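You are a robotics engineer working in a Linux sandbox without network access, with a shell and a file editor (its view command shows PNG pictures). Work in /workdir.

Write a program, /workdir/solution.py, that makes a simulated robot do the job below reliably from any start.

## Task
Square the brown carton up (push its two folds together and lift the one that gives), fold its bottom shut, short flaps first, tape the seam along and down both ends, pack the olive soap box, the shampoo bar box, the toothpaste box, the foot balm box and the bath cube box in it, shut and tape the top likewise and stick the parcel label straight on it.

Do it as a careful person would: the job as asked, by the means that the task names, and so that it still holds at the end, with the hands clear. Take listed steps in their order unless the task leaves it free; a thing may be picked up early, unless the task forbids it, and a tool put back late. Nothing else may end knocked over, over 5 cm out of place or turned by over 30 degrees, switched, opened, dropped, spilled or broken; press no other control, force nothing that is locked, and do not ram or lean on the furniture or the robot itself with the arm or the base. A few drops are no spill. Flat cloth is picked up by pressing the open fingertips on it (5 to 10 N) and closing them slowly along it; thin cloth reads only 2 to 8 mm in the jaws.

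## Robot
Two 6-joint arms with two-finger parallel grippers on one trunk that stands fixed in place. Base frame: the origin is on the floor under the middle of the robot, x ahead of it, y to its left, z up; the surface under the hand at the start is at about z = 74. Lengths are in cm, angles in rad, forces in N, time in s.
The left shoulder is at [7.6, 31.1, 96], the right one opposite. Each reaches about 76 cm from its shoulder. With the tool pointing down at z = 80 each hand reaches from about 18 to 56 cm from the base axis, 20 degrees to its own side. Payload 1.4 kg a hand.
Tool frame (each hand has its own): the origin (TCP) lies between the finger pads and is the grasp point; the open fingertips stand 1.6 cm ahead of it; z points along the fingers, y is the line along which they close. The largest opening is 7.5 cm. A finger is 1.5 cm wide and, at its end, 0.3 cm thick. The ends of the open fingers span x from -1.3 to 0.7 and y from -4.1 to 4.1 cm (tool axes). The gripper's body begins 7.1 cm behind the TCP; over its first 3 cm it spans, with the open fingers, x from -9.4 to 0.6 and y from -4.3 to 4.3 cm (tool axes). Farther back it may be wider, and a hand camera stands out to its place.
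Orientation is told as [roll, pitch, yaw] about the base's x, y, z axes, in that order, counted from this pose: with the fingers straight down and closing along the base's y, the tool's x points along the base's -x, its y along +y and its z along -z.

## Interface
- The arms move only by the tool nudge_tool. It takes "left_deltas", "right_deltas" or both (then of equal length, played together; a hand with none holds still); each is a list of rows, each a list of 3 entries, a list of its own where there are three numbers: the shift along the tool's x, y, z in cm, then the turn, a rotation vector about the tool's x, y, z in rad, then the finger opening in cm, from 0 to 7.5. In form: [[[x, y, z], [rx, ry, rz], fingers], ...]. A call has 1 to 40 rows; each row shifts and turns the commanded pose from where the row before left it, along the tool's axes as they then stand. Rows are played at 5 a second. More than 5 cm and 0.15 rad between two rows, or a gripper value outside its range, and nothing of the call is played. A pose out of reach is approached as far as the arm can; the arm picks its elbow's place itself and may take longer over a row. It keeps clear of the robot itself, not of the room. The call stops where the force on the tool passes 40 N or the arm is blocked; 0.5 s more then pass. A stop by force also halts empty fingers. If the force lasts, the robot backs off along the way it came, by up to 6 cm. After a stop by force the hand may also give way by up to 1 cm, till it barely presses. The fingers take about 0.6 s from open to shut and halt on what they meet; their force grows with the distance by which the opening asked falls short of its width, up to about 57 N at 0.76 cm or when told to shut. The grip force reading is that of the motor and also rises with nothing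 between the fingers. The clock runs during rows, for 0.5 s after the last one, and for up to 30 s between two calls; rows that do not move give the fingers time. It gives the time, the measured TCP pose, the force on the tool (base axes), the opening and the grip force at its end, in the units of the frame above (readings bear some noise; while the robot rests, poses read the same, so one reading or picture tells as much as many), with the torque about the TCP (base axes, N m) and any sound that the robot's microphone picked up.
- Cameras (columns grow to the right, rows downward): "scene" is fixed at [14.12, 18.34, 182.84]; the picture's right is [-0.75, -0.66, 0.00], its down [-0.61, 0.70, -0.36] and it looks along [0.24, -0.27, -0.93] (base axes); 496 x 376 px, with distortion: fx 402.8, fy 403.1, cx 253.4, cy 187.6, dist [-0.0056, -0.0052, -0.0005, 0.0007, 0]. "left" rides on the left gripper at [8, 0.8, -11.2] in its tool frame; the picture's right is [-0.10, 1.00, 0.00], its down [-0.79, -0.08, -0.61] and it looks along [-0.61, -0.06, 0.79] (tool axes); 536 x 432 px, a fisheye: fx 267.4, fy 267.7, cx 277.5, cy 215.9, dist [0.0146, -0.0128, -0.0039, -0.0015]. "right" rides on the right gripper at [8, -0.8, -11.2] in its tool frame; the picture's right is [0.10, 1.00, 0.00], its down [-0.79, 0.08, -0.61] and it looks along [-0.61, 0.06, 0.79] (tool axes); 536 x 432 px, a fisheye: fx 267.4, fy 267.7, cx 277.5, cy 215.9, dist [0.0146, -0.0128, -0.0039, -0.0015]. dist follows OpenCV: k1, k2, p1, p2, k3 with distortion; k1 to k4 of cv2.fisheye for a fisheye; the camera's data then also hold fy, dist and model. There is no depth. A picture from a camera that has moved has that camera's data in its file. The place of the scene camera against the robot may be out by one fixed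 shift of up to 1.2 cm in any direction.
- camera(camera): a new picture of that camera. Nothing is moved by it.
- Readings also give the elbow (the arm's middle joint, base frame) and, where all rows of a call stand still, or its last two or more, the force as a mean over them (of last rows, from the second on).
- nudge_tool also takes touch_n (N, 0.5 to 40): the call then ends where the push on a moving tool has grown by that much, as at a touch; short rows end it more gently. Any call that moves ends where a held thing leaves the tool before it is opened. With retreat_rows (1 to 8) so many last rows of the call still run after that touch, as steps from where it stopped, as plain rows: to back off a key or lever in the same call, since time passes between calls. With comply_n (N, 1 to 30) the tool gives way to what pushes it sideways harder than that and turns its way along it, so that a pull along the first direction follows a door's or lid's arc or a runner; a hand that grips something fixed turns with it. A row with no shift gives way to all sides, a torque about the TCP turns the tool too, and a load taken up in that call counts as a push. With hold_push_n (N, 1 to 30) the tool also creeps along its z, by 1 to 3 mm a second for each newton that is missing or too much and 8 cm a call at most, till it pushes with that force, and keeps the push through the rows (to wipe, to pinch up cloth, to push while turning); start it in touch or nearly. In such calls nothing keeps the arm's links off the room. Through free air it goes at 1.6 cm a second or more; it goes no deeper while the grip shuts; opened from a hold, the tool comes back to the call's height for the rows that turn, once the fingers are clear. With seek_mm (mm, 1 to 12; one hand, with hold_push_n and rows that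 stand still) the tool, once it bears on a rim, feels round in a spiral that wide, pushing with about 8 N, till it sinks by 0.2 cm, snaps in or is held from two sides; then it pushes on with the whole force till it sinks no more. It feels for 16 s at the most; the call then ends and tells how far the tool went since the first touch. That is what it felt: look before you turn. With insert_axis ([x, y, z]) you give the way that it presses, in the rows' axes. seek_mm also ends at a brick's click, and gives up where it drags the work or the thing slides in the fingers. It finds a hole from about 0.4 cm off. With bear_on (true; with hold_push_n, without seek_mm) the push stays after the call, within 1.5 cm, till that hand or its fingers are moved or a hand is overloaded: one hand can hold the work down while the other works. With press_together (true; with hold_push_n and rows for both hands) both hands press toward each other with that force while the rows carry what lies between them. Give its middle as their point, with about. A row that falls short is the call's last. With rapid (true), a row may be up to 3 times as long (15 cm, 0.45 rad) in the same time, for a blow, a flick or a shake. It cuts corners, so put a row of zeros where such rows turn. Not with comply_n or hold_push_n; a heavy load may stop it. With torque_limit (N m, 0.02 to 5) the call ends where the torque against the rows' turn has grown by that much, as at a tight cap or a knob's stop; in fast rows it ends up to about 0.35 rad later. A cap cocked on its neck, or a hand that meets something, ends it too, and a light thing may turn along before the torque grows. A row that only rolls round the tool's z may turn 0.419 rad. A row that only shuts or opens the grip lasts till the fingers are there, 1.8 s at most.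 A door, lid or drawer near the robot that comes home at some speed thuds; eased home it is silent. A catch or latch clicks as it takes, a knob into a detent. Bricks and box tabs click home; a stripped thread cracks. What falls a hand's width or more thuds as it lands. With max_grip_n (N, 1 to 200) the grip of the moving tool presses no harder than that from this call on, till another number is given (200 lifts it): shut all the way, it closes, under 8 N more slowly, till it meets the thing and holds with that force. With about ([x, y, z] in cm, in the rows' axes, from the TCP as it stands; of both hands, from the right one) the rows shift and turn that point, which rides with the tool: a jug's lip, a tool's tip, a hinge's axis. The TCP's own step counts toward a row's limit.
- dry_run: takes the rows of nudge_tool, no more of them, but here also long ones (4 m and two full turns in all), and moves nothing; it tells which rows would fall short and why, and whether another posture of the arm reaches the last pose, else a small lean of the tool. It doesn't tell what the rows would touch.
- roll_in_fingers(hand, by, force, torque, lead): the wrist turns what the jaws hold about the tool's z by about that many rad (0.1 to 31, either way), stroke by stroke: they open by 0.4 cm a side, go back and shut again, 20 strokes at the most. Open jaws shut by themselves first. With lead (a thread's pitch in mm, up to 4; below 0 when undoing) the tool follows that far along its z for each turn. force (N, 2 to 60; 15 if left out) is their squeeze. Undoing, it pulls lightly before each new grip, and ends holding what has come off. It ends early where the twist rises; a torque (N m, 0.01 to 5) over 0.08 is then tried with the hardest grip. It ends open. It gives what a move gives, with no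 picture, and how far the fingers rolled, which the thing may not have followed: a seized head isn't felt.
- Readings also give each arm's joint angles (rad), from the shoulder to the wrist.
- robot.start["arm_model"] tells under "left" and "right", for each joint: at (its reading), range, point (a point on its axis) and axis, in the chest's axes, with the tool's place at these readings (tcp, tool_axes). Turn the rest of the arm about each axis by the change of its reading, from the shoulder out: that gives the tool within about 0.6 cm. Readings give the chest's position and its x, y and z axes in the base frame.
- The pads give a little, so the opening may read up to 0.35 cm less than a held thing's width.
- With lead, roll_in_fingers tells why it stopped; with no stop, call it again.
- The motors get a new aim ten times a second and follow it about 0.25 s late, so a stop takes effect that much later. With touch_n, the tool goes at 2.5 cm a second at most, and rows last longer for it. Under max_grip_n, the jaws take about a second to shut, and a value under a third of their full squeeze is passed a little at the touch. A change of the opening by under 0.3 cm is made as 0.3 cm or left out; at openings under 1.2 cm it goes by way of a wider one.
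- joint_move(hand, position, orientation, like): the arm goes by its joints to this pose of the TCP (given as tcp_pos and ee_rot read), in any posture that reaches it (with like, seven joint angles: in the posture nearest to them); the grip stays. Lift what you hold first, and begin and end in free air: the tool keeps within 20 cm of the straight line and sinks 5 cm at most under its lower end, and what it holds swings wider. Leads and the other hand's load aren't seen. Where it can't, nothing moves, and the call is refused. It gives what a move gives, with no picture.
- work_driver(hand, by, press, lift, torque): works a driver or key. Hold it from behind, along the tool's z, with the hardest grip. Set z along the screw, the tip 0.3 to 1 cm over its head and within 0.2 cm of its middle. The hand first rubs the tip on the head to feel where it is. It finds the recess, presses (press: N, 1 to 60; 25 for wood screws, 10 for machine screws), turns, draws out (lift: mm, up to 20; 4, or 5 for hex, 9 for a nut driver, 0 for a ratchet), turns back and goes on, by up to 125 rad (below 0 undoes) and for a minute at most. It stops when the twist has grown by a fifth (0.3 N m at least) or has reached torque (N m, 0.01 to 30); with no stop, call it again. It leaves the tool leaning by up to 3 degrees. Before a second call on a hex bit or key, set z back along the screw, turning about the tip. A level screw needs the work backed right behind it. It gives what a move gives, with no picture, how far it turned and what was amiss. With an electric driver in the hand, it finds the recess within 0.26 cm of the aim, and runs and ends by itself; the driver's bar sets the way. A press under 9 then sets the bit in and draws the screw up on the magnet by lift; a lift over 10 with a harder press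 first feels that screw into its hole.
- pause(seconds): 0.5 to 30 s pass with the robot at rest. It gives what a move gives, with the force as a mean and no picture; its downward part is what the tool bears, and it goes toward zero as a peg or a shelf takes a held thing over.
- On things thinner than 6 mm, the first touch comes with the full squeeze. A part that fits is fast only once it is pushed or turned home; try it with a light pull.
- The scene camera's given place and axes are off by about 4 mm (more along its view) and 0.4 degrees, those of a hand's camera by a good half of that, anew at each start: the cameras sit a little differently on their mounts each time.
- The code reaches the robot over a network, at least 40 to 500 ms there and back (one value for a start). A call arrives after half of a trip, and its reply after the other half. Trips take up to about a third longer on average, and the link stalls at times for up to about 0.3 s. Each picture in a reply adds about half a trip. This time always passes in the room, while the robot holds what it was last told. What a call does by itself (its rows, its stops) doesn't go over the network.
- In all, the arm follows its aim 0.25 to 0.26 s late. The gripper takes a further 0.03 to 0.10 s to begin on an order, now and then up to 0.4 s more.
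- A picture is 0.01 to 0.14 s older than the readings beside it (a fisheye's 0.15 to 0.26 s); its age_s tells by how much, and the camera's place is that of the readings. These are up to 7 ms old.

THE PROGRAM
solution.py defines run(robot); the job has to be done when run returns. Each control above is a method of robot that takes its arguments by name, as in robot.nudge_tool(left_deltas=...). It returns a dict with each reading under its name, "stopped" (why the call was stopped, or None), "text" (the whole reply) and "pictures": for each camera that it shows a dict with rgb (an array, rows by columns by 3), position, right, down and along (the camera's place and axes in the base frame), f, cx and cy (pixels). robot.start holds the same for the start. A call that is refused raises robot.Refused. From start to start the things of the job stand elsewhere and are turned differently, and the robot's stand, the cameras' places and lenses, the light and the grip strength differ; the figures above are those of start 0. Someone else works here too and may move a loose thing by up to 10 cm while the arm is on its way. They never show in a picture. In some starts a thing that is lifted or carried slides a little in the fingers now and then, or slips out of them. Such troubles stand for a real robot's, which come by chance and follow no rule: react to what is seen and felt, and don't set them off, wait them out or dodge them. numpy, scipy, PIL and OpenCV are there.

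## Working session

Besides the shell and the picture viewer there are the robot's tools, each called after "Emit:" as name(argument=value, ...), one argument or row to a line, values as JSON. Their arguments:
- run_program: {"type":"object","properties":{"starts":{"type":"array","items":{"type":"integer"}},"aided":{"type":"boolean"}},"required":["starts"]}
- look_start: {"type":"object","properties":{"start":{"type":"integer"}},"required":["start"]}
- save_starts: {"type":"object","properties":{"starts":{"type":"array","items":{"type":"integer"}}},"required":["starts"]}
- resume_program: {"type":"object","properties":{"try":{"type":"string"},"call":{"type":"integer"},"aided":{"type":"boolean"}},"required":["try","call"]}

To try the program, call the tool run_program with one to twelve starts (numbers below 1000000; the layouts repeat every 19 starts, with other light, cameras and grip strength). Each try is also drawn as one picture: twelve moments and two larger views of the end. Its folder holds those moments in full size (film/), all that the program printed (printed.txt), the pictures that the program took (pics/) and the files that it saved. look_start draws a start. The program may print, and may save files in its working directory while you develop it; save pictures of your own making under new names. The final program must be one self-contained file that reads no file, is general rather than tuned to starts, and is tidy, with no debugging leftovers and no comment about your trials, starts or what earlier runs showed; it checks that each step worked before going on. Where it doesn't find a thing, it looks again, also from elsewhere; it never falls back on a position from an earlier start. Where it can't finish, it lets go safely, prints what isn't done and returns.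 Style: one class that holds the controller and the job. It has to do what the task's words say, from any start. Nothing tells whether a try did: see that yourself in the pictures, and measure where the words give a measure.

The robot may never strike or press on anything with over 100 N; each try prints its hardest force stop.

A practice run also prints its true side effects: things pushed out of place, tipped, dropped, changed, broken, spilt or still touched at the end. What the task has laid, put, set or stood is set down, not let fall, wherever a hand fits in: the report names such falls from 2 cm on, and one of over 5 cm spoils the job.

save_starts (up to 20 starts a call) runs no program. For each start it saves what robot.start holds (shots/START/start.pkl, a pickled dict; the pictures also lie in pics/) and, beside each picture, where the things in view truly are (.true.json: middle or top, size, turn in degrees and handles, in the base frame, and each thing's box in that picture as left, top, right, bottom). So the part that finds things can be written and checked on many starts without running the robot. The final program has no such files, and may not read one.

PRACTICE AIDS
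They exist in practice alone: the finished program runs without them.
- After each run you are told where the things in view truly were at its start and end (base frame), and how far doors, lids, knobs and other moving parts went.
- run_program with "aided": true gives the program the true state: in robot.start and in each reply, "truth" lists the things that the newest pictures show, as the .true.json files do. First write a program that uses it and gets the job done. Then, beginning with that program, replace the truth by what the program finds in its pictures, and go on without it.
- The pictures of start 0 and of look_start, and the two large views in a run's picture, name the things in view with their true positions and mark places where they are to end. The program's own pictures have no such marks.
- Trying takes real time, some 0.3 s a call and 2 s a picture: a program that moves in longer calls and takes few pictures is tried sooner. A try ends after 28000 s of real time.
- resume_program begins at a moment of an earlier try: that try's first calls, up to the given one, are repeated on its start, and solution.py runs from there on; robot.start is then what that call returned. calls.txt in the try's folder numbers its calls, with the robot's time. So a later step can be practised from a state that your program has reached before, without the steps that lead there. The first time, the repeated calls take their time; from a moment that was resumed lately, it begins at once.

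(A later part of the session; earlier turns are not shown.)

```bash
cd /workdir; cat src/d_see.py src/y_job.py
```

```text
    # ---------------------------------------------------------------- seeing

    def look(self, camera):
        """A new picture, with the camera where it is known to be."""
        picture = self.robot.camera(camera=camera)["pictures"][camera]
        balls = []
        for hand in SIDE:
            tool = self.tool_balls(hand, self.opening(hand))
            centres, radii = arm_balls(self.arms[hand], self.read_joints(hand),
                                       tool[tool[:, 0] < 1] if hand == camera else tool)
            balls.append(np.column_stack([centres, radii + (0.25 if hand == camera else 1.5)]))
        view = developed(picture, np.vstack(balls))
        if camera == "scene":
            return view
        (read_p, read_R), (p, R) = chain(AS_READ[camera], self.read_joints(camera))[2:], self.pose(camera)
        return view._replace(position=p + R @ ((view.position - read_p) @ read_R + self.arms[camera].eye),
                             R=R @ read_R.T @ view.R)

    def screens(self, *but):
        """What may hide a thing or be taken for it."""
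        but += CARTON if "flat" in but or "label" in but else ()
        names = ("feeder", "leaflet", "gun", "toothpaste box", "walls", "short flaps", "long flaps")
        return [PLATE] + [block for name in names if name not in but for block in self.blocks.get(name, ())]

    def set_pose(self, name, pose):
        self.poses[name] = np.array(pose, float)
        if name == "flat":
            u = heading(pose[2])
            self.note(on_table(Tube(np.array([*pose[:2], 0.0]), np.column_stack([u, UP, np.cross(u, UP)]), 2.0, False,
                                    (0, 0, 0, 0))))
        else:
            self.blocks[name] = moved(bulk_of(name), *pose)

    def refine(self, name, view, pose, wide=1.0):
        """Fits a thing's edges to a picture, from this pose on. Tells whether they lie on edges there."""
        parts = [("white", [SHEET])] if name == "leaflet" else looks_of(name)
        colours, blocks = zip(*((colour, block) for colour, blocks in parts for block in blocks))
        screens = self.screens(name)
        values, rise = [*pose, 0.0], 0.6 if view.lens[3] else 0.01
        for spread in ((0.5 * wide, 0.5 * wide, 5, rise), (0.25 * wide, 0.25 * wide, 3, rise / 2)):
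            fit = fit_edges(lambda v: (view, moved(blocks, *v)), colours, values, spread, screens, rounds=3)
            values, pose, support = fit.values, fit.values[:3], fit.support
        self.dbg_found(name, view, F(values[3]), support, pose)  #dbg
        shown = min(in_sight(view, outline(moved(blocks, *pose)), [PLATE]).mean() for _, blocks in parts)
        if support < (0.4 if name == "leaflet" else 0.65) or shown < 0.25:
            return False
        if name in self.poses and name not in ("gun", "feeder"):
            period = 90 if name in BOXES and BOXES[name][0] < 6 else 180
            pose[2] = self.poses[name][2] + wrapped(pose[2] - self.poses[name][2], period)
        self.set_pose(name, pose)
        return True

    def find(self, name, view, near=None, reach=16):
        """Looks for a thing on the table in a picture, all over or near a place. Tells whether it is there."""
        parts, screens = looks_of(name), self.screens(name)
        yaws = {"gun": range(-120, 91, 10), "feeder": range(-90, 91, 10), "leaflet": range(-70, 71, 5),
                "flat": range(-175, 0, 5)}.get(name, range(0, 180, 10))
        askew = {"leaflet": 22, "feeder": 75}.get(name, 180)
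        middle, reach = ((45, -10), 64) if near is None else (near, reach)
        score, *pose = search(view, parts, np.array(middle, float), reach, yaws, screens, askew)
        if np.hypot(*np.subtract(pose[:2], middle)) > 2:
            score, *pose = search(view, parts, np.array(pose[:2]), 5, yaws, screens, askew)
        self.score = score  #dbg
        if name == "leaflet":
            return score > 0.15 and self.refine(name, view, pose, 4.0)
        least = 0.55 if name == "gun" else 0.42 if name in BOXES and not view.lens[3] else 0.28
        return score > least and self.refine(name, view, pose)

    def confirm(self, name, camera):
        """Takes a last look at a thing before the hand goes for it."""
        before, view = self.poses[name], self.look(camera)
        if not (self.refine(name, view, before, 1.6) or self.find(name, view, before[:2], 12)):
            raise Trouble(f"the {name} is not where it was")
        if np.linalg.norm((self.poses[name] - before) * [1, 1, 0.1]) > 4:
            raise Trouble(f"the {name} has been moved")

    def locate(self, name, view=None):
        """Finds a thing with the scene camera, or else with the hands' cameras."""
        if view is None:
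            self.park()
            view = self.look("scene")
        if name in self.poses and self.find(name, view, self.poses[name][:2], 12) or self.find(name, view):
            return
        spots = [(38, -55), (55, -48), (20, -55), (60, -30), (42, -10), (24, 5), (62, 0), (28, 28), (55, 25), (42, 45)]
        likely = self.poses.get(name, (42, 25) if name in BOXES else (44, -48))[:2]
        for spot in sorted([likely, *spots], key=lambda spot: np.hypot(*np.subtract(spot, likely))):
            hand = "left" if spot[1] > 0 else "right"
            if self.look_at(hand, np.array([*spot, TABLE]), 34) and self.find(name, self.look(hand), spot, 22):
                return
        raise Trouble(f"the {name} is not to be seen")

    def look_at(self, hand, target, far, like=(180, 10, 0), face=UP):
        """Brings a hand's camera to look at a point on a face of something, in a posture like the given one.
        Tells whether there is a way to."""
        sight = heading(25 if face[2] else 39) @ [[0, 0, 1], [-1, 0, 0], [0, 0, 0]]

        def axes(*posture):
            return tilted(*posture, unit((target - SHOULDERS[hand]) * [1, 1, 0]))

        def plan(_, *posture):
            return [fingertip(target - far * axes(*posture) @ sight, axes(*posture), 7.5, None, CAMERA)]

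        options = choices(graded(range(0, 360, 30), like[0], 100), graded(range(-30, 61, 15), like[1], 60),
                          graded(range(-50, 51, 25), like[2], 80))
        options = [(cost, posture) for cost, posture in options if -axes(*posture) @ sight @ face > 0.3 + 0.2 * face[2]]
        found = self.ranked(hand, plan, options, need=2.0, enough=4.0)
        if found:
            self.travel(**{hand: found[0][2][0]}, rest=2)
        return bool(found)

    def survey(self):
        """Finds all things, and how the arms and the scene camera are out."""
        self.park()
        view = self.look("scene")
        names = ("leaflet", "feeder", "gun", "flat", *BOXES)
        missing = [name for name in names if not self.find(name, view)]
        if "flat" in missing:
            self.locate("flat", view)
        for hand in SIDE:
            self.calibrate(hand, [name for name in names if name not in missing and name != "leaflet"])
            self.park(hand)
        view = self.look("scene")
        for name in names[1:]:
            self.locate(name, view)
        self.table = table_outline(view, [pose[:2] for pose in self.poses.values()])
        grid = np.array([(x, y, TABLE + 1.5) for x in range(22, 63, 3) for y in range(-5, 56, 3)])
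        self.spots = grid[in_sight(view, grid, [PLATE])]

    def calibrate(self, hand, names):
        """Looks at the things in several postures, and works out how the arm differs from its readings."""
        parts = [(colour, block) for name in names if name != "flat" for colour, blocks in looks_of(name)
                 for block in moved(blocks, *self.poses[name])] + [("card", block) for block in panels(self.carton)]
        colours, blocks = zip(*parts)
        side, sightings, errors = SIDE[hand], [], np.zeros(12)

        def arm_with(values):
            """The arm for errors that are counted in their usual sizes. Its tool is near to where it is read."""
            offsets = np.radians([0, 0.4, 0.6, 0, 0, 0] + values[:6] * [0.8, 0.6, 0.6, 3.5, 1.7, 1.7])
            astray = chain(AS_READ[hand], WORKING + offsets)[2] - chain(AS_READ[hand], WORKING)[2]
            return Arm(side, SHOULDERS[hand] - astray + values[6:9] * [0.9, 1.0, 0.3], offsets, 0.25 * values[9:])

        def misses(values):
            arm, (q, seen_p, seen_R, weights) = arm_with(values), map(np.array, zip(*sightings))
            p, R = chain(arm, q)[2:]
            off = np.hstack([p + R @ arm.eye - seen_p, np.degrees(rotvec(R @ np.swapaxes(seen_R, 1, 2)))])
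            off = np.einsum("nij,nj->ni", weights, off)
            return np.append(values, off / (1 + dot(off, off)[:, None] / 16) ** 0.4)

        middle = np.array([*self.carton.centre[:2], TABLE]) + [0, 6 * side, 0]
        for *like, x, y, far in SIGHTINGS:
            if not self.look_at(hand, middle + [x, side * y, 0], far, like):
                continue
            view, (p, R) = self.look(hand), self.pose(hand)
            p = p + R @ self.arms[hand].eye

            def model(values):
                twist, tcp = cv2.Rodrigues(np.radians(values[3:]))[0], p + values[:3]
                balls = np.column_stack([tcp + (view.balls[:, :3] - p) @ twist.T, view.balls[:, 3]])
                return view._replace(position=tcp + twist @ (view.position - p), R=twist @ view.R, balls=balls), blocks

            fit = fit_edges(model, colours, np.zeros(6), [1.0] * 3 + [3.5] * 3, [PLATE], folds=0.3, rounds=7)
            print("   calibrate", hand, F(fit.values), F(fit.support, 2), fit.count)  #dbg
            if fit.support > 0.6 and fit.count > 80:
                spread = fit.covariance + np.diag([0.12] * 3 + [0.25] * 3) ** 2
                sightings.append((self.read_joints(hand), p + fit.values[:3],
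                                  cv2.Rodrigues(np.radians(fit.values[3:]))[0] @ R, np.linalg.inv(np.linalg.cholesky(spread))))
                errors, q = least_squares(misses, errors).x, self.joints(hand)
                self.arms[hand] = arm_with(errors)
                self.aim[hand] = Aim(*chain(self.arms[hand], q)[2:], self.aim[hand].gap, np.zeros(3), TIP)
        if len(sightings) < 4:
            raise Trouble(f"the {hand} hand's camera does not show the things as they are expected")
        print("   offsets", F(errors), "misses", F(np.linalg.norm(misses(errors)[12:].reshape(-1, 6), axis=1)))  #dbg

    def carton_evidence(self):
        """A new picture of the scene camera, what may hide the carton in it, and where it shows the carton."""
        view, screens = self.look("scene"), self.screens(*CARTON, "toothpaste box")
        boxes = [block for name in BOXES for block in self.blocks.get(name, ())]
        return view, screens, card_evidence(view, screens + boxes)

    def approach(self, **aims):
        """Takes hands to the carton, and makes sure that it is still there."""
        self.travel(**aims)
        view, _, evidence = self.carton_evidence()
        here, (best, tube) = match_carton(view, evidence, self.carton, 1.5)[0], match_carton(view, evidence, self.carton, 12)
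        print("      still", F([best / max(here, 1), np.linalg.norm(tube.centre - self.carton.centre)], 2))  #dbg
        if best > 1.15 * here and np.linalg.norm(tube.centre - self.carton.centre) > 3:
            raise Trouble("the carton has been moved")

    def see_carton(self, *others):
        """Finds the carton about where it is taken to be or farther off, as it is taken to be or in another shape.
        Its flaps show too poorly from above to be judged by the picture. Gives the picture."""
        self.park()
        view, screens, evidence = self.carton_evidence()
        found, expected = [], self.carton
        for turns, reach, doubt in ((range(-12, 13, 4), 6, 0.0), (range(-90, 90, 6), 25, 0.03)):
            for shape in (expected, *others):
                tube, support = self.fit_carton(view, evidence, screens, shape, turns, reach)
                agreement = self.carton_agrees(view, evidence, tube)
                found.append((agreement + 0.25 * support - doubt - 0.02 * (shape is not expected), agreement, support, tube))
            _, agreement, support, tube = max(found, key=lambda f: f[0])
            if agreement > 0.88 and support > 0.6:
                break
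        self.dbg_carton(view, expected, tube, support, agreement, [f[0] for f in found])  #dbg
        if agreement < 0.8:
            raise Trouble("the carton is not in a shape that can be made out")
        self.note(on_table(tube._replace(flaps=expected.flaps)))
        self.table = table_outline(view, self.table[:, 0])
        return view

    @staticmethod
    def carton_agrees(view, evidence, tube):
        """The share of the carton's picture, as seen or as modelled, in which the two agree."""
        mask = shadow_of(view, panels(tube)) > 0
        regions = ndimage.label(ndimage.binary_opening(evidence > 0.1))[0]
        seen = np.isin(regions, regions[mask]) & (regions > 0)
        hull = cv2.fillConvexPoly(np.uint8(mask), cv2.convexHull(np.int32(project(view, corners(panels(tube))))), 1)
        seen &= mask | (hull == 0)
        mask &= evidence != 0
        return (mask & seen).sum() / max((mask | seen).sum(), 1)

    @staticmethod
    def fit_carton(view, evidence, screens, shape, turns, reach):
        """The best fit of the carton, turned by any of these angles and shifted by up to `reach`, and its support."""
        def changed(tube, x=0.0, y=0.0, turn=0.0, shear=0.0, *bends):
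            return on_table(tube._replace(centre=tube.centre + [x, y, 0], R=turned(UP, turn) @ tube.R, shear=tube.shear + shear,
                                          flaps=tuple(np.add(tube.flaps, bends or 0))))

        loose = not shape.shut and max(shape.flaps) < 60
        shears = [s for s in range(-24, 25, 8) if 0 < shape.shear + s < 140] if loose else [0]
        _, tube = max((match_carton(view, evidence, changed(shape, 0, 0, turn, shear), reach)
                       for turn in turns for shear in shears), key=lambda found: found[0])
        for scale in (1.0, 0.5):
            spread = scale * np.array([0.6, 0.6, 3.0, 5.0 if loose else 2.5 - 2.4 * tube.shut, *[12.0] * 4])
            fit = fit_edges(lambda v: (view, panels(changed(tube, *v))), ["card"] * 12, np.zeros(8), spread, screens, rounds=3)
            tube = changed(tube, *fit.values)
        return tube, fit.support

    # ---------------------------------------------------------------- the job

    def withdraw(self):
        """Sets down what the hands carry, lets go of all else and takes the hands away."""
        def back_off(hand, *shifts):
            ways = [aim for aim in (self.shifted(hand, by) for by in shifts) if self.rate(hand, [aim])[0] > 0.02]
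            if ways:
                self.move(**{hand: ways[0]}, step=1.5)

        for hand in SIDE:
            if self.carrying[hand] and self.carrying[hand][0] == "carton":
                self.carrying[hand] = None
                back_off(hand, -3.0 * UP)
            if self.carrying[hand] and self.carrying[hand][0] != "label" and self.opening(hand) < 1.2:
                self.held[hand] = self.carrying[hand] = None
        for hand in sorted(SIDE, key=lambda hand: not self.carrying[hand]):
            self.take_up(hand, self.aim[hand].gap)
            if self.carrying[hand]:
                back_off(hand, 10 * UP, 6 * UP, 3 * UP)
            elif np.abs(self.joints(hand) - PARKED).max() > 0.1:
                self.fingers(hand, min(self.opening(hand) + 2.5, 7.5) if self.opening(hand) > 0.1 else 0.0)
                back_off(hand, 2 * UP - 4 * self.aim[hand].R[:, 2], 5 * UP)
        self.park(*(hand for hand in SIDE if not self.carrying[hand]))
        for hand in SIDE:
            if self.carrying[hand] and self.carrying[hand][0] == "gun":
                self.lay_gun(self.poses["gun"])
            elif self.carrying[hand] and self.carrying[hand][0] in BOXES:
                self.put_aside(hand, self.carrying[hand][0])
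        self.park()

    def look_over(self):
        """Finds the carton and the loose things anew."""
        if self.table is None:
            return
        if self.carton.shear < 10:
            self.locate("flat")
            view = self.look("scene")
        else:
            standing = self.carton.R[2, 2] > 0.5 and max(self.carton.flaps) > 0
            view = self.see_carton(*part_shut(self.carton) if standing else tumbled(self.carton))
        for name in ("gun", *BOXES):
            if name not in self.packed and not (name in self.blocks and self.refine(name, view, self.poses[name])):
                self.locate(name, view)

    def make_room(self):
        """Takes the gun and the boxes out of the carton's way."""
        self.ready_gun()
        self.clear_site(wait=True)
        self.place_flat()
        self.clear_site()

    def open_carton(self):
        """Squares the carton up and stands it on the site with its bottom flaps on top."""
        for _ in range(8):
            tube, (place, yaw) = self.carton, self.site("fold")
            if tube.R[2, 2] > 0.5:
                if abs(tube.shear - 90) < 4:
                    return
                self.shear_square(place, yaw)
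            elif tube.shear > 22:
                self.stand_up(place, yaw + 12)
            else:
                self.place_flat()
                self.square_up()
            self.see_carton(tube)
        raise Trouble("the carton does not stay square")

    def bring_to(self, name):
        for _ in range(3):
            if self.is_at(name):
                return
            tube = self.carton
            self.swing_round(*self.site(name))
            self.see_carton(tube)

    def fold_shut(self):
        """Folds the flaps at the upper end, the short ones first."""
        self.let_flaps_up()
        if max(self.carton.flaps[1::2]) < 30:
            self.bring_to("fold")
            most = min(152 + 4 * self.tries, 160)
            self.shut_short_flaps(left=most, right=108 if self.carton.shut else most)
            self.see_carton()
            self.bring_to("tape")
        self.shut_long_flaps()
        self.see_carton(*part_shut(self.carton))

    def tape_shut(self):
        """Tapes the seam at the upper end."""
        if self.tries:
            if min(self.carton.flaps) > 80 and self.taped():
                return
            self.fold_shut()
        self.locate("gun")
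        self.ready_gun()
        self.take_gun()
        self.tape()
        self.park("left")
        self.lay_gun(self.poses["gun"])
        if not self.taped():
            self.let_flaps_up()
            raise Trouble("the tape does not lie along the seam and down both ends")

    def turn_over(self):
        """Stands the carton on its taped bottom."""
        if not self.carton.shut:
            self.note(self.carton._replace(R=self.carton.R * [1, -1, -1], shear=90.0, shut=True, flaps=(0, 0, 0, 0)))
        for _ in range(5):
            if self.carton.R[2, 2] > 0.5:
                return
            if self.carton.R[2, 2] < -0.5:
                self.tip_over()
            else:
                self.stand_up(*self.site("pack"))
            self.see_carton(*tumbled(self.carton))
        raise Trouble("the carton does not come to stand on its bottom")

    def pack_box(self, name):
        """Packs a box, and sees that it lies in the carton."""
        self.clear_site()
        self.bring_to("pack")
        before, mishap = self.contents(), None
        try:
            try:
                self.pack(name)
            except NoWay:
                self.fetch(name)
                self.pack(name)
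        except Trouble as trouble:
            mishap = trouble
            self.withdraw()
        changed = ndimage.binary_opening(np.linalg.norm(self.contents() - before, axis=-1) > 0.2, iterations=2)
        print("   changed", changed.sum() / 4)  #dbg
        if changed.sum() < 30 and (mishap or self.find(name, self.look("scene"))):
            raise mishap or Trouble(f"the {name} is not in the carton")
        self.packed.append(name)
        self.dbg_packed()  #dbg

    def stick_label(self):
        """Sticks the label on, and sees that it lies straight."""
        if self.carrying["right"] or not self.label_shows():
            if not self.carrying["right"]:
                self.take_label()
            self.lay_label()
            if not self.label_shows():
                raise Trouble("the label is not on the carton")
        self.press_label()
        self.see_carton()
        if not self.label_shows():
            raise Trouble("the label does not stay on the carton")
        askew = abs(wrapped(self.poses["label"][2] - bearing(self.carton.R[:, 0]), 180))
        if askew > 8:
            print(f"The label has stuck {askew:.0f} degrees askew.")

    def attempt(self, step):
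        """Does a step. After a trouble it lets go, looks again and takes the step up anew. Tells whether it is done."""
        for self.tries in range(5):
            try:
                if self.tries:
                    self.withdraw()
                    self.look_over()
                step()
                return True
            except (Trouble, self.robot.Refused) as trouble:
                self.dbg_trouble(trouble)  #dbg
                print(f"Trouble: {trouble}.")
        return False

    def steps(self):
        return [("find the things", self.survey), ("make room", self.make_room),
                ("square the carton up", self.open_carton), ("fold the bottom shut", self.fold_shut),
                ("tape the bottom", self.tape_shut), ("turn the carton over", self.turn_over),
                *((f"pack the {name}", functools.partial(self.pack_box, name)) for name in PLACES),
                ("fold the top shut", self.fold_shut), ("tape the top", self.tape_shut),
                ("put the tape gun back", self.return_gun), ("stick the label on", self.stick_label)]

    def run(self):
        """Does the steps in their order; where one cannot be done, it leaves things safe and says what is left."""
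        steps = self.steps()
        for k, (_, step) in enumerate(steps):
            if not self.attempt(step):
                self.attempt(self.withdraw)
                if self.gun_home is not None and step != self.return_gun:
                    self.attempt(self.return_gun)
                print("Not done: " + "; ".join(what for what, _ in steps[k:]) + ".")
                return
        print("The carton is packed, taped and labelled.")
```

```bash
cd /workdir; cat src/e_job.py
```

```text
    # ---------------------------------------------------------------- squaring and turning the carton

    @staticmethod
    def site(name):
        return np.array(SITES[name][:2]), SITES[name][2]

    def is_at(self, name, cm=2.5, degrees=7):
        place, yaw = self.site(name)
        return (np.linalg.norm(self.carton.centre[:2] - place) < cm
                and abs(wrapped(bearing(self.carton.R[:, 0]) - yaw, 180)) < degrees)

    def note(self, tube):
        """Takes the carton to be there and in that shape."""
        self.carton, parts = tube, panels(tube)
        spread = (corners(parts) - tube.centre) @ tube.R
        low, high = spread.min(0), spread.max(0)
        self.blocks.update({"carton": [Block(tube.centre + tube.R @ (low + high) / 2, tube.R, (high - low) / 2)],
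                            "walls": parts[:8], "short flaps": parts[8::2], "long flaps": parts[9::2]})

    def square_up(self):
        """Pushes the two folds together, lifts the right one and bends the walls up."""
        flat = self.carton
        u = flat.R[:, 0]
        v = np.cross(UP, u)
        fold = {hand: np.array([*(flat.centre - 19.5 * side * u)[:2], TABLE]) for hand, side in SIDE.items()}

        def prop(out, z=0.0, push=None, lean=30):
            return fingertip(fold["left"] - out * u + z * UP, leaning(u, lean, -v), 0.0, push)

        def lifter(out, z, push=None, lean=18):
            return fingertip(fold["right"] + out * u + z * UP, leaning(-u, lean, -v), 0.0, push)

        def arc(angle, press, drive=3.0, radius=16.1):
            spoke = turned(v, -angle) @ u
            return lifter(radius * spoke @ u - 16.1, 0.3 + radius * spoke[2], drive * np.cross(spoke, v) - press * spoke)

        def bend(*steps):
            aims = [arc(*step) for step in steps]
            self.move(left=[prop(0, 0, max(-aim.push @ u, 2) * u - 1.5 * UP, np.interp(step[0], [55, 85], [30, 39]))
                            for step, aim in zip(steps, aims)], right=aims, step=1.5)

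        def span():
            return np.linalg.norm(self.point("left") - self.point("right"))

        self.approach(left=prop(2.5, 4), right=lifter(2.5, 4))
        for height, lean, force in ((0.72, 18, 24), (0.3, -12, 27), (0.85, 18, 27), (0.55, 18, 30), (0.0, -12, 30)):
            self.move(left=[prop(2.3, 0.5), prop(2.3, 0, -2 * UP)],
                      right=[lifter(2.3, 0.5, None, lean), lifter(2.3, 0, -2 * UP, lean)], step=1.5)
            z = self.point("right")[2] - TABLE + height
            asked = z + 0.5
            for _ in range(3 if height else 0):
                self.move(right=lifter(2.3, asked, None, lean))
                error = self.point("right")[2] - TABLE - z
                if abs(error) < 0.08:
                    break
                asked -= error
            self.move(left=[prop(0, 0, -1.5 * UP), prop(0, 0, 6 * u - 1.5 * UP)],
                      right=[lifter(0, z, None, lean), lifter(0, z, -6 * u, lean)], step=0.8)
            apart = span()
            for hand in SIDE:
                fold[hand] += (self.point(hand) - fold[hand]) @ u * u
            self.move(left=[prop(0, 0, f * u - 1.5 * UP) for f in (12, force)],
                      right=[lifter(-0.2, z + h, -f * unit(39 * u + h * UP), lean) for f, h in ((12, 2), (force, 3.5))],
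                      step=1.5, rest=2)
            self.dbg("pop")  #dbg
            bend((25, 16, 1.5), (40, 10, 2.5))
            print("   span", F([apart, span()]))  #dbg
            if span() < apart - 1.2:
                break
            self.move(left=[prop(0, 0, 8 * u), prop(0, 0, 4 * u), prop(2, 1)],
                      right=[lifter(-0.3, 4, -8 * u), lifter(0, 0.6, -4 * u), lifter(2, 1.5)], step=1.5)
        else:
            raise Trouble("the carton does not open")
        bend((55, 8), (70, 8), (82, 8), (94, 8))
        self.wait(5)
        self.dbg("up")  #dbg
        bend((80, 4, 1.5), (65, 2, 0.5), (50, 0, 0), (40, 0, 0, 17.5))
        self.move(left=[prop(2, 0.5), prop(5, 6)], right=self.shifted("right", 4 * u + 3 * UP))
        centre = (fold["left"] + fold["right"]) / 2 + WIDE * (np.cos(np.radians(44)) - 1) * u
        self.note(on_table(flat._replace(centre=centre, shear=44.0)))

    def stand_up(self, place, yaw):
        """Takes the lying carton by the upper flap that is next to be shut, and stands it with that flap on top."""
        start, sag, ways = self.carton, 7.0, {}
        upper = 1 if start.R[2, 1] > 0 else 3
        axis = start.R[:, 2]
        hinge = np.cross(axis, UP)
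        pivot = np.array([*start.centre[:2], TABLE]) + ((corners(panels(start)) - start.centre) @ axis).min() * axis

        def carried(tilt, t=0.0, lift=0.0, swing=0.0, goal=place):
            raised = pivot + turned(hinge, tilt) @ (start.centre - pivot)
            R = turned(UP, t * swing) @ turned(hinge, tilt + (90 - tilt) * t) @ start.R
            return on_table(start._replace(centre=(1 - t) * raised + t * np.array([*goal, 0.0]), R=R), lift)

        def way(bend, swing, goal):
            stages = [(carried(share * (bend - sag)), share * sag) for share in (0, 0, 0.33, 0.67, 1)]
            stages += [(carried(bend - sag, t, lift, swing, goal), bent) for t, lift, bent in
                       ((0, 2.5, sag), *((t, 3.2, sag) for t in (0.2, 0.4, 0.6, 0.8)), (1, 2.2, sag), (1, 0, 2))]
            return [(side_of(tube, upper)[0], flap_of(tube, upper, -bent).R) for tube, bent in stages]

        def body_clears(along, sweep, bend, side):
            flap, balls = flap_of(start, upper), hand_balls(3.0)
            balls = balls[balls[:, 2] < -6]
            R = flap.R @ turned(AHEAD, sweep) @ frame(-UP, [0, side, 0])
            centres = flap.centre + flap.R @ [0, along, 1.4] + balls[:, :3] @ np.array([R.T, (turned(hinge, bend) @ R).T])
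            return min((block_distance(block, centres) - balls[:, 3]).min() for block in panels(start)[8:]) > 0.2

        def plan(hand, grip, swing, goal):
            along, sweep, bend, side = grip
            if (bend, swing, goal) not in ways:
                ways[bend, swing, goal] = way(bend, swing, goal)
            stages = ways[bend, swing, goal]
            gaps = [7.5, *(0.8 + 4.3 * np.sin(np.radians(share * bend)) for share in (1, 0.9, 0.55, 0.2)), *[0.0] * 7]
            aims = [Aim(crease + R @ [0, along, 5.3 + 0.1 * min(k, 4)],
                        stages[max(k, 4)][1] @ turned(AHEAD, sweep) @ frame(-UP, [0, side, 0]), gap)
                    for k, ((crease, R), gap) in enumerate(zip(stages, gaps))]
            return [aims[0]._replace(p=aims[0].p - 6 * aims[0].R[:, 2]), *aims, Aim(aims[-1].p + 4.5 * UP, aims[-1].R, 4.0)]

        swing = wrapped(yaw - bearing(start.R[:, 0]), 180)
        middle = (start.centre - side_of(start, upper)[0]) @ flap_of(start, upper).R[:, 1]
        goals = [(np.hypot(x, y) / 20, tuple(np.add(place, (x, y)))) for x, y in ((0, 0), (-3, 3), (-3, -3))
                 if not x or self.table_margin([np.add(place, (x, y))]) > 10]
        grips = [(cost, grip) for cost, grip in
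                 choices(graded((-7, -3.5, 0, 3.5, 7), middle, 8), graded(range(-60, 61, 15), 0, 120),
                         graded((10, 20, 30, 40, 50), 10, 20), graded((1, -1))) if body_clears(*grip)]
        options = choices(grips, graded((swing, swing / 2, swing - np.copysign(180, swing)), swing, 100), goals)
        hand, option = self.choose(SIDE, plan, options, "stand the carton up", ignore=CARTON)
        aims = plan(hand, *option)
        self.approach(**{hand: aims[0]})
        self.move(**{hand: aims[1]}, step=2.0)
        self.move(**{hand: aims[2]}, rest=1, max_grip_n=200)
        self.move(**{hand: aims[3:6]}, step=1.5)
        self.fingers(hand, 0.0, max_grip_n=40)
        self.dbg("gripped", hand)  #dbg
        if self.opening(hand) < 0.12:
            raise Trouble("the carton's flap is not in the fingers")
        self.carrying[hand] = "carton", None
        self.move(**{hand: aims[6:-2]}, step=2.5, turn=0.09)
        self.dbg("turned", hand)  #dbg
        self.carrying[hand] = None
        self.move(**{hand: aims[-2]}, step=0.8)
        self.dbg("down", hand)  #dbg
        self.fingers(hand, 4.0)
        self.move(**{hand: aims[-1]}, step=2.0)
        self.note(carried(0, 1, 0, *option[-2:]))

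    def ends(self, tube, first=0):
        """Which of two facing sides of the carton each hand is to work on."""
        leftmost = max((first, first + 2), key=lambda k: side_of(tube, k)[0][1])
        return {"left": leftmost, "right": (leftmost + 2) % 4}

    def lead_by_flaps(self, short, *legs):
        """Takes the standing carton by two facing flaps through stages, and rests after each leg but the last."""
        start, stages = self.carton, [tube for leg in legs for tube in leg]
        sides = self.ends(stages[len(stages) // 2 - 1], 0 if short else 1)

        def plan(hand, side, sweep, bend, offset):
            def grasp(tube, gap, back=0.0):
                crease, (out, along, up) = side_of(tube, sides[hand])[0], flap_of(tube, sides[hand], -bend).R.T
                R = turned(along, 1.4 * back * (bend > 0)) @ turned(out, sweep) @ frame(-up, side * along)
                return Aim(crease + offset * along + 5.8 * up - bend * 0.1 * (gap > 0) * out + back * UP, R, gap)

            return [grasp(start, 4.5, 4.8), grasp(start, 4.5), *(grasp(tube, 0.0) for tube in stages),
                    grasp(stages[-1], 3.2), grasp(stages[-1], 3.2, 4.8)]

        options = choices(graded((1, -1)), graded(range(-50, 51, 10), 0, 60), graded((0, 5, 10, 15), 0, 20),
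                          graded((0,) if short else (-7, -3.5, 0, 3.5, 7), 0, 30))
        chosen = self.choose_pair(plan, options, "take the carton by its flaps", CARTON)
        aims = {hand: iter(plan(hand, *chosen[hand])) for hand in SIDE}

        def following(count):
            return {hand: list(itertools.islice(aims[hand], count)) for hand in SIDE}

        self.approach(**following(1))
        self.move(**following(1), step=2.0)
        self.move(**{hand: self.aim[hand]._replace(gap=0.0) for hand in SIDE}, rest=4, max_grip_n=45)
        self.dbg("gripped", *SIDE)  #dbg
        if min(self.opening(hand) for hand in SIDE) < 0.12:
            raise Trouble("the carton's flaps are not in the fingers")
        for leg in legs:
            self.move(**following(len(leg)), step=2.0, turn=0.08)
            self.dbg("led", *SIDE)  #dbg
            if leg is not legs[-1]:
                self.wait(10)
        self.move(**following(1), rest=2)
        self.move(**following(1), step=2.0)
        self.note(stages[-1])

    def on_the_way(self, place, yaw, t, shear):
        """The standing carton, so far on its way to a place."""
        start = self.carton
        return start._replace(centre=(1 - t) * start.centre + t * np.array([*place, start.centre[2]]), shear=shear,
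                              R=turned(UP, t * wrapped(yaw - bearing(start.R[:, 0]), 180)) @ start.R)

    def shear_square(self, place, yaw):
        """Bends the standing carton past square, so that it stays square, and sets it there."""
        shear = self.carton.shear
        most = 138 if shear < 90 else 65
        past = [self.on_the_way(place, yaw - 0.35 * (angle - 90), 1, angle) for angle in np.linspace(90, most, 3)]
        self.lead_by_flaps(True, [self.on_the_way(place, yaw, 0.5, (shear + 90) / 2), *past], past[1::-1])

    def swing_round(self, place, yaw):
        self.lead_by_flaps(False, [self.on_the_way(place, yaw, t, 90.0) for t in (0.25, 0.5, 0.75, 1)])

    def tip_over(self):
        """Lays the standing carton on its side: the left hand pushes, the right one stops its foot and lets it down."""
        _, d, n = self.seam()
        start = self.carton
        shift = next((far for far in range(4, 11) if self.table_margin([(start.centre + (far - 21) * n)[:2]]) > 5.5), 11)
        half, height = WIDE + CARD, 2 * HINGE[1] + FLAP + CARD / 2
        foot = np.array([*start.centre[:2], TABLE]) + (shift - half) * n

        def tipped(angle):
            turn = turned(d, -angle)
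            return start._replace(centre=foot + turn @ (start.centre + shift * n - foot), R=turn @ start.R)

        def stop(hand, spin, lean, sweep):
            R = tilted(spin, lean, sweep, n)
            return [fingertip(foot + along * n + z * UP, R, 0.0)
                    for along, z in ((-shift - 3.5, 4.0), (-shift - 2, 1.6), (-0.3, 1.6), (-4, 3.0))]

        def tip(hand, option, angle, off=0.0):
            spot = ((2 * half + 0.3 + off) * n + (height - 2.0) * UP if hand == "left" else
                    (2 * half - 4.5) * n + (height + 1.8 + off) * UP)
            return fingertip(foot + turned(d, -angle) @ spot, tilted(*option, -SIDE[hand] * n), 0.0)

        def plan(hand, *option):
            return [tip(hand, option, angle, 1.5) for angle in
                    ((0, 20, 35, 50, 50, 50) if hand == "left" else (20, 20, 35, 50, 70, 90))]

        options = choices(graded(range(0, 360, 30)), graded(range(20, 71, 10), 50, 80), graded(range(-45, 46, 15), 0, 90))
        self.blocks["walls"] = [panels(tipped(17))[k] for k in range(12)]
        stopping = stop("right", *self.choose(["right"], lambda *o: stop(*o)[2:], options, "stop the carton's foot",
                                              ignore=("carton", "short flaps", "long flaps"), need=-0.5, enough=0.5)[1])
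        self.note(start)
        chosen = self.choose_pair(plan, options, "tip the carton", CARTON, count=20)

        def both(*angles):
            return {hand: [tip(hand, chosen[hand], angle) for angle in angles] for hand in SIDE}

        self.approach(left=tip("left", chosen["left"], 0, 3.0), right=stopping[0])
        self.move(right=stopping[1:3], step=1.2)
        self.dbg("slid", "right")  #dbg
        self.move(left=both(0, 7, 14, 19)["left"], step=1.0)
        self.dbg("tilted", *SIDE)  #dbg
        self.note(tipped(19))
        self.move(right=stopping[3], step=2.0)
        self.travel(right=tip("right", chosen["right"], 19, 2.0), ignore=("carton",))
        self.move(**both(*range(22, 51, 7)), step=1.2)
        self.dbg("over", *SIDE)  #dbg
        self.move(right=both(58, 66, 74, 82, 90)["right"], step=1.2)
        self.dbg("down", *SIDE)  #dbg
        self.move(left=self.shifted("left", 4 * UP + 2 * n), right=tip("right", chosen["right"], 88, 4.0))
        self.note(on_table(tipped(90)))
```

```bash
cd /workdir; cat src/g_boxes.py src/h_clear.py
```

```text
    # ---------------------------------------------------------------- the boxes

    @staticmethod
    def box_grip(box, quarter, pitch, offset, twist=0.0):
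        """The tool's pose at a box, and the box's width between the fingers."""
        x = turned(UP, 90 * quarter) @ box.R[:, 0]
        R = turned(UP, twist) @ leaning(x, pitch, x)
        spot = box.centre + offset * x + (box.half[2] - 0.3) * UP
        return Aim(spot, R, 7.5), 2 * box.half[1 - quarter % 2]

    @staticmethod
    def before(aim, share):
        """An aim on the way to a grip, from which the hand's camera sees the box."""
        return aim._replace(p=aim.p + share * (2.5 * UP - 5.5 * aim.R[:, 2]))

    @staticmethod
    def as_load(box, aim):
        r = box.half.min()
        spread = [np.linspace(r - half, half - r, int(half / r + 0.99)) for half in box.half]
        centres = (box.centre + np.array(list(itertools.product(*spread))) @ box.R.T - aim.p) @ aim.R
        return Load(np.column_stack([centres, np.full(len(centres), r + 0.2)]), (box.centre - aim.p) @ aim.R, 0.7)

    def box_grips(self, name, hand, loosely=False):
        """The ways in which a hand can take a box, the best first; loosely, also near its end or askew."""
        box = self.blocks[name][0]

        def plan(_, *option):
            aim = self.box_grip(box, *option)[0]
            return [self.before(aim, 1.0), self.before(aim, 0.5), aim, aim._replace(p=aim.p + 6 * UP)]

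        spare = min(box.half[0] - 1.6, 2.6)
        offsets, twists = (-spare, 0, spare), (0,)
        if loosely:
            offsets += (min(box.half[0] - 1.1, 4.0), -min(box.half[0] - 1.1, 4.0))
            twists += (-15, 15) + (-24, 24) * int(box.half[1] < 2)
        options = choices(graded((0, 1, 2, 3) if box.half[0] < 3 else (0, 2)), graded(range(-55, 21, 5), -20, 200),
                          graded(offsets, 0, 10), graded(twists, 0, 25))
        return self.ranked(hand, plan, options, (name,), need=0.2, enough=1.0, count=8 if loosely else len(options))

    def pick(self, hand, name, grip):
        """Takes a box and lifts it."""
        aim = self.box_grip(self.blocks[name][0], *grip)[0]
        self.travel(**{hand: self.before(aim, 1.0)}, rest=2)
        self.confirm(name, hand)
        box = self.blocks[name][0]
        aim, width = self.box_grip(box, *grip)
        self.move(**{hand: [self.before(aim, 0.6), aim]}, step=2.0)
        self.fingers(hand, 0.0, rest=5, max_grip_n=14)
        self.dbg("picked " + name, hand)  #dbg
        if abs(self.opening(hand) - width) > 0.6:
            raise Trouble(f"the {name} is not in the fingers")
        self.held[hand], self.carrying[hand] = self.as_load(box, self.box_grip(box, *grip[:3])[0]), (name, grip)
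        del self.blocks[name]
        self.move(**{hand: self.shifted(hand, 6 * UP)}, step=2.0)

    def let_go(self, hand, name, box, gap):
        self.held[hand] = self.carrying[hand] = None
        self.fingers(hand, gap)
        self.blocks[name], self.poses[name] = [box], np.array([*box.centre[:2], bearing(box.R[:, 0])])

    def pack(self, name):
        """Sets a box down at its place in the carton, leaning so that the hand keeps to the carton's middle."""
        hand, box = "left", self.blocks[name][0]
        along, side, inner, roll, height = PLACES[name]
        _, d, across = self.seam()
        floor = np.array([*self.carton.centre[:2], TABLE + 2 * CARD + height])

        def setting(grip, tilt, up, share=1.0, back=0.0):
            aim, width = self.box_grip(box, *grip[:3])
            lying = turned(UP, bearing(d) - bearing(box.R[:, 0]) - 90 * grip[0])
            turn = turned(d, -side * roll * share) @ turned(across, tilt) @ lying
            low = ((corners([box]) - box.centre) @ turn[2]).min()
            aside = side * (inner + width / 2) * across
            centre = floor + (along - back) * d + share * aside * np.cos(np.radians(1.6 * roll)) + (up - low) * UP
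            flat = Block(floor + along * d + aside + box.half[2] * UP, lying @ box.R, box.half)
            return Aim(centre + turn @ (aim.p - box.centre), turn @ aim.R, width + 1.1), flat

        def plan(_, grip, tilt, back):
            return [setting(grip, tilt, *step)[0] for step in
                    ((0.5,), (2, 1, back), (4.5, 1, back), (7.5, 0.75, back), (10.5, 0.5, back), (19.3 - height, 0.3, back))]

        grips = [(-score, option) for score, option, _ in self.box_grips(name, hand)]
        options = choices(grips, graded((-8, -4, 0, 4, 8), 0, 40), graded((0, -0.8), 0, 10))
        option = self.choose([hand], plan, options, "pack the " + name, ignore=("carton", *BOXES), need=0.1, enough=3)[1]
        aims = plan(hand, *option)
        print("      clear", [self.nearest(hand, a) for a in aims], "tcp", F([(aims[0].p - floor) @ v for v in (d, across, UP)]))  #dbg
        self.pick(hand, name, option[0])
        carried = [aim._replace(gap=0.0) for aim in aims]
        self.approach(left=carried[-1])
        for k in (4, 3, 2, 1, 0):
            self.move(left=carried[k], step=2.0)
            high = self.pose(hand)[0][2] - aims[k].p[2]
            if high > 1.6:
                break
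        self.dbg("set " + name, hand)  #dbg
        if high > 1.6 and self.pose(hand)[0][2] - aims[0].p[2] > 3.6:
            self.move(left=carried[min(k + 2, 5):], step=2.0)
            raise Trouble(f"the {name} does not go down into the carton")
        if high > 1.0:
            self.move(left=self.shifted(hand, (high - 0.5) * UP))
        self.let_go(hand, name, setting(*option[:2], 0)[1], aims[0].gap)
        self.move(left=[self.shifted(hand, 2.5 * UP), *aims[3:]])

    def contents(self):
        """What shows in the open carton: tint and light on a grid over its floor."""
        view = self.see_carton()
        top, d, across = self.seam()
        along, aside = np.meshgrid(np.arange(-10.5, 10.6, 0.5), np.arange(-7.0, 7.1, 0.5))
        pixels = project(view, top - 7 * UP + along[..., None] * d + aside[..., None] * across)
        return np.stack([sampled(layer, pixels) for layer in (view.tint[..., 0], view.tint[..., 1], 0.4 * view.light)], -1)

    def put_aside(self, hand, name):
        """Sets a box down in a free spot: beside the site with the left hand, or within that hand's reach."""
        box = level_block(*self.poses[name][:2], TABLE + BOXES[name][2] / 2, BOXES[name], self.poses[name][2])

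        def lying(spot, turn):
            return level_block(*spot[:2], box.centre[2], BOXES[name], bearing(spot - SHOULDERS["left"]) + turn)

        def cost(spot, turn):
            points, margin = outline([lying(spot, turn)], 3.0), self.table_margin([spot[:2]]) - box.half[0]
            if hand == "left" and points[:, 1].min() < 19 or margin < 3:
                return np.inf
            far = {each: np.linalg.norm((spot - SHOULDERS[each])[:2]) for each in SIDE}
            return (max(6 - self.room(points, (name,)), 0) ** 2 / 9 + abs(turn) / 60 + max(6 - margin, 0) / 3
                    + (abs(far["left"] - 42) if hand == "left" else max(far.values()) - 45) / 12)

        def setting(grip, spot, turn, half):
            aim, flat = self.box_grip(box, *grip[:3])[0], lying(spot, turn + half - 90 * (grip[0] % 2))
            return Aim(flat.centre + flat.R @ box.R.T @ (aim.p - box.centre), flat.R @ box.R.T @ aim.R, 7.5), flat

        def plan(_, grip, place, half):
            aim = setting(grip, *place, half)[0]
            return [aim, aim._replace(p=aim.p + 6 * UP)]

        if self.held[hand]:
            grips = [(0.0, self.carrying[hand][1])]
        else:
            grips = [(-score, option) for score, option, _ in self.box_grips(name, hand, loosely=True)]
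        places = sorted(((cost(spot, turn), (tuple(spot), turn)) for spot in self.spots for turn in (0, -30, 30, -60, 60)))
        options = choices(grips, [place for place in places[:60] if place[0] < 4], graded((0, 180)))
        option = self.choose([hand], plan, options, "move the " + name, ignore=(name,), need=0.3, enough=1.0)[1]
        if not self.held[hand]:
            self.pick(hand, name, option[0])
        down, over = plan(hand, *option)
        self.travel(**{hand: over._replace(gap=0.0)})
        self.move(**{hand: down._replace(gap=0.0)}, step=2.0)
        self.let_go(hand, name, setting(option[0], *option[1], option[2])[1], 7.5)
        self.move(**{hand: over})
        self.dbg_thing(name, self.poses[name])  #dbg

    # ---------------------------------------------------------------- making room

    def room(self, points, ignore=()):
        """The least distance of these points from the things."""
        return min(block_distance(block, points).min() for name, blocks in self.blocks.items()
                   if name not in (*ignore, "robot") for block in blocks)

    def table_margin(self, points):
        return min(cv2.pointPolygonTest(self.table, (float(x), float(y)), True) for x, y in points)

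    def push_round(self, name):
        """Turns a box that lies crosswise at the end of the arms' reach till it points at a shoulder: one of its ends
        is pushed away, or drawn nearer with the fingers hooked over it."""
        box, pose = self.blocks[name][0], self.poses[name]

        def away(hand):
            return unit((box.centre - SHOULDERS[hand]) * [1, 1, 0])

        def swing(hand, quarter, angle):
            """The box's pivot, the spot to push, the way to push it, and the turn that comes of it."""
            end = turned(UP, 90 * quarter) @ box.R[:, 0]
            turn = angle * np.sign(np.cross(end, away(hand))[2])
            way, length = np.sign(turn) * np.cross(UP, end), box.half[quarter % 2]
            return box.centre - 0.8 * length * end, 1.5 * length * end - box.half[1 - quarter % 2] * way, way, turn

        def cost(hand, *option):
            pivot, _, _, turn = swing(hand, *option)
            self.set_pose(name, [*(pivot + turned(UP, turn) @ (box.centre - pivot))[:2], pose[2] + turn])
            grips = self.box_grips(name, hand, loosely=True) if self.room(outline(self.blocks[name]), (name,)) > 0 else []
            self.set_pose(name, pose)
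            return 0.5 * (hand == "right") + (option[1] < 0) + abs(turn) / 100 - grips[0][0] if grips else np.inf

        def plan(hand, option, *posture):
            pivot, spot, way, turn = swing(hand, *option)
            R = tilted(*posture, away(hand))
            steps = (((0, 3.5, 4), (0, 2.2, 0.2), (0, 0.1, 0.2), (0.5, 0.1, 0.2), (1, 0.1, 0.2), (1, 2, 0.5), (1, 3, 4))
                     if option[1] > 0 else ((0, 0, 4), (0, 1.4, 2), (0, 1.4, 0.2), (0.5, 1.6, 0), (1, 1.6, 0), (1, 2, 2), (1, 2, 4)))
            return [fingertip(pivot + turned(UP, share * turn) @ (spot - off * way) + z * UP, R, 0.0) for share, off, z in steps]

        pushing = choices(graded((90, 180, 270)), graded(range(40, 71, 10), 50, 60), graded((-15, 0, 15), 0, 50))
        hooking = choices(graded((180,)), graded(range(35, 56, 5), 35, 30), graded((0,)))
        found = []
        for hand in SIDE:
            swings = itertools.product((0, 1, 2, 3) if box.half[0] < 3 else (0, 2), (-50, -35, 20, 35, 50, 65))
            options = [(price + more, (option, *posture)) for option in swings if (price := cost(hand, *option)) < np.inf
                       for more, posture in (pushing if option[1] > 0 else hooking)]
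            found += [(score, hand, aims) for score, _, aims in self.ranked(hand, plan, sorted(options), (name,), enough=1.0)]
        if not found:
            raise NoWay(f"there is no way to reach the {name}")
        _, hand, aims = max(found, key=lambda f: f[0])
        self.park(OTHER[hand])
        self.travel(**{hand: aims[0]})
        self.move(**{hand: aims[1:]}, step=1.2)
        self.locate(name)

    def fetch(self, name):
        """Brings a box to the left of the site, if need be by way of the right hand."""
        for _ in range(4):
            with contextlib.suppress(NoWay):
                return self.put_aside("left", name)
            self.park("left")
            if np.linalg.norm(self.poses[name][:2] - SHOULDERS["left"][:2]) > 52:
                with contextlib.suppress(NoWay):
                    self.put_aside("right", name)
                    self.park("right")
                    continue
            self.push_round(name)
        self.put_aside("left", name)

    def clear_site(self, wait=False):
        """Moves the boxes that are in the carton's way, and those that are far off."""
        def far(name):
            return np.linalg.norm(self.poses[name][:2] - SHOULDERS["left"][:2])

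        for name in sorted(set(BOXES) - set(self.packed), key=far):
            if corners(self.blocks[name])[:, 1].min() < 17 or far(name) > 58:
                try:
                    self.fetch(name)
                except NoWay:
                    if not wait:
                        raise

    def place_flat(self):
        """Brings the flat carton to where both hands reach its folds."""
        def cost(pose):
            sweep = moved([level_block(0, 0, 78, (39, 26, 8)), level_block(0, 0, 78, (52, 8, 8))], *pose)
            off = (pose - [*place, yaw + 2.5 * (pose[0] - place[0])]) / [4.0, 6.0, 5.0]
            return off @ off + max(2.5 - self.room(outline(sweep), CARTON), 0) ** 2

        place, yaw = self.site("flat")
        best = min((np.array([*place + [x, y], yaw + 2.5 * x]) for x in (-3.5, -2, 0, 2) for y in range(-4, 11, 2)), key=cost)
        for _ in range(3):
            self.locate("flat")
            if cost(self.poses["flat"]) < cost(best) + 1.2:
                return
            self.slide_flat(best[:2], best[2])
        self.locate("flat")

    def slide_flat(self, place, yaw):
        """Presses on the flat carton with both hands and slides it to a place, round what is in the way."""
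        start = self.carton
        shift, swing = np.array([*(place - start.centre[:2]), 0.0]), wrapped(yaw - bearing(start.R[:, 0]))

        def slid(x, y, turn):
            return start._replace(centre=start.centre + shift * [x, y, 0], R=turned(UP, turn * swing) @ start.R)

        def way(via):
            return [slid(*shares) for shares in (*np.linspace(0, via, 4)[1:], *np.linspace(via, 1, 4)[1:])]

        def worth(via):
            rooms = [min(self.room(outline(panels(tube)), CARTON), 3.0) for tube in way(via)]
            return sum(rooms) - np.abs(np.array(via) - 0.5).sum()

        stages = way(max(itertools.product((0.5, 0.0, 1.0), repeat=3), key=worth))

        def plan(hand, along, *posture):
            def pressing(tube, z, push):
                spot = np.array([*(tube.centre - SIDE[hand] * along * tube.R[:, 0])[:2], TABLE + 3 * CARD + z])
                R = tube.R @ start.R.T @ tilted(*posture, heading(-40 * SIDE[hand]))
                return fingertip(spot, R, 2.0, -push * UP)

            aims = [pressing(tube, 0, 7) for tube in (start, *stages)]
            pulls = [b._replace(push=b.push + 2.2 * unit(b.p + b.R @ TIP - a.p - a.R @ TIP + 1e-6))
                     for a, b in itertools.pairwise(aims)]
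            return [pressing(start, 4, 0), aims[0], *pulls, aims[-1], pressing(stages[-1], 0, 0), pressing(stages[-1], 4, 0)]

        options = choices(graded((8, 12, 16), 12, 30), graded((0, 180)), graded(range(0, 51, 10), 0, 60), graded((0,)))
        chosen = self.choose_pair(plan, options, "slide the flat carton", CARTON, need=0.0, enough=0.0)
        aims = {hand: plan(hand, *chosen[hand]) for hand in SIDE}
        self.approach(**{hand: aims[hand][0] for hand in SIDE})
        self.move(**{hand: aims[hand][1] for hand in SIDE}, step=1.5)
        self.dbg("pressed", *SIDE)  #dbg
        self.move(**{hand: aims[hand][2:-3] for hand in SIDE}, step=1.5, rest=2)
        self.dbg("slid", *SIDE)  #dbg
        self.move(**{hand: aims[hand][-3:] for hand in SIDE}, step=1.5)
        self.set_pose("flat", [*place, yaw])
```

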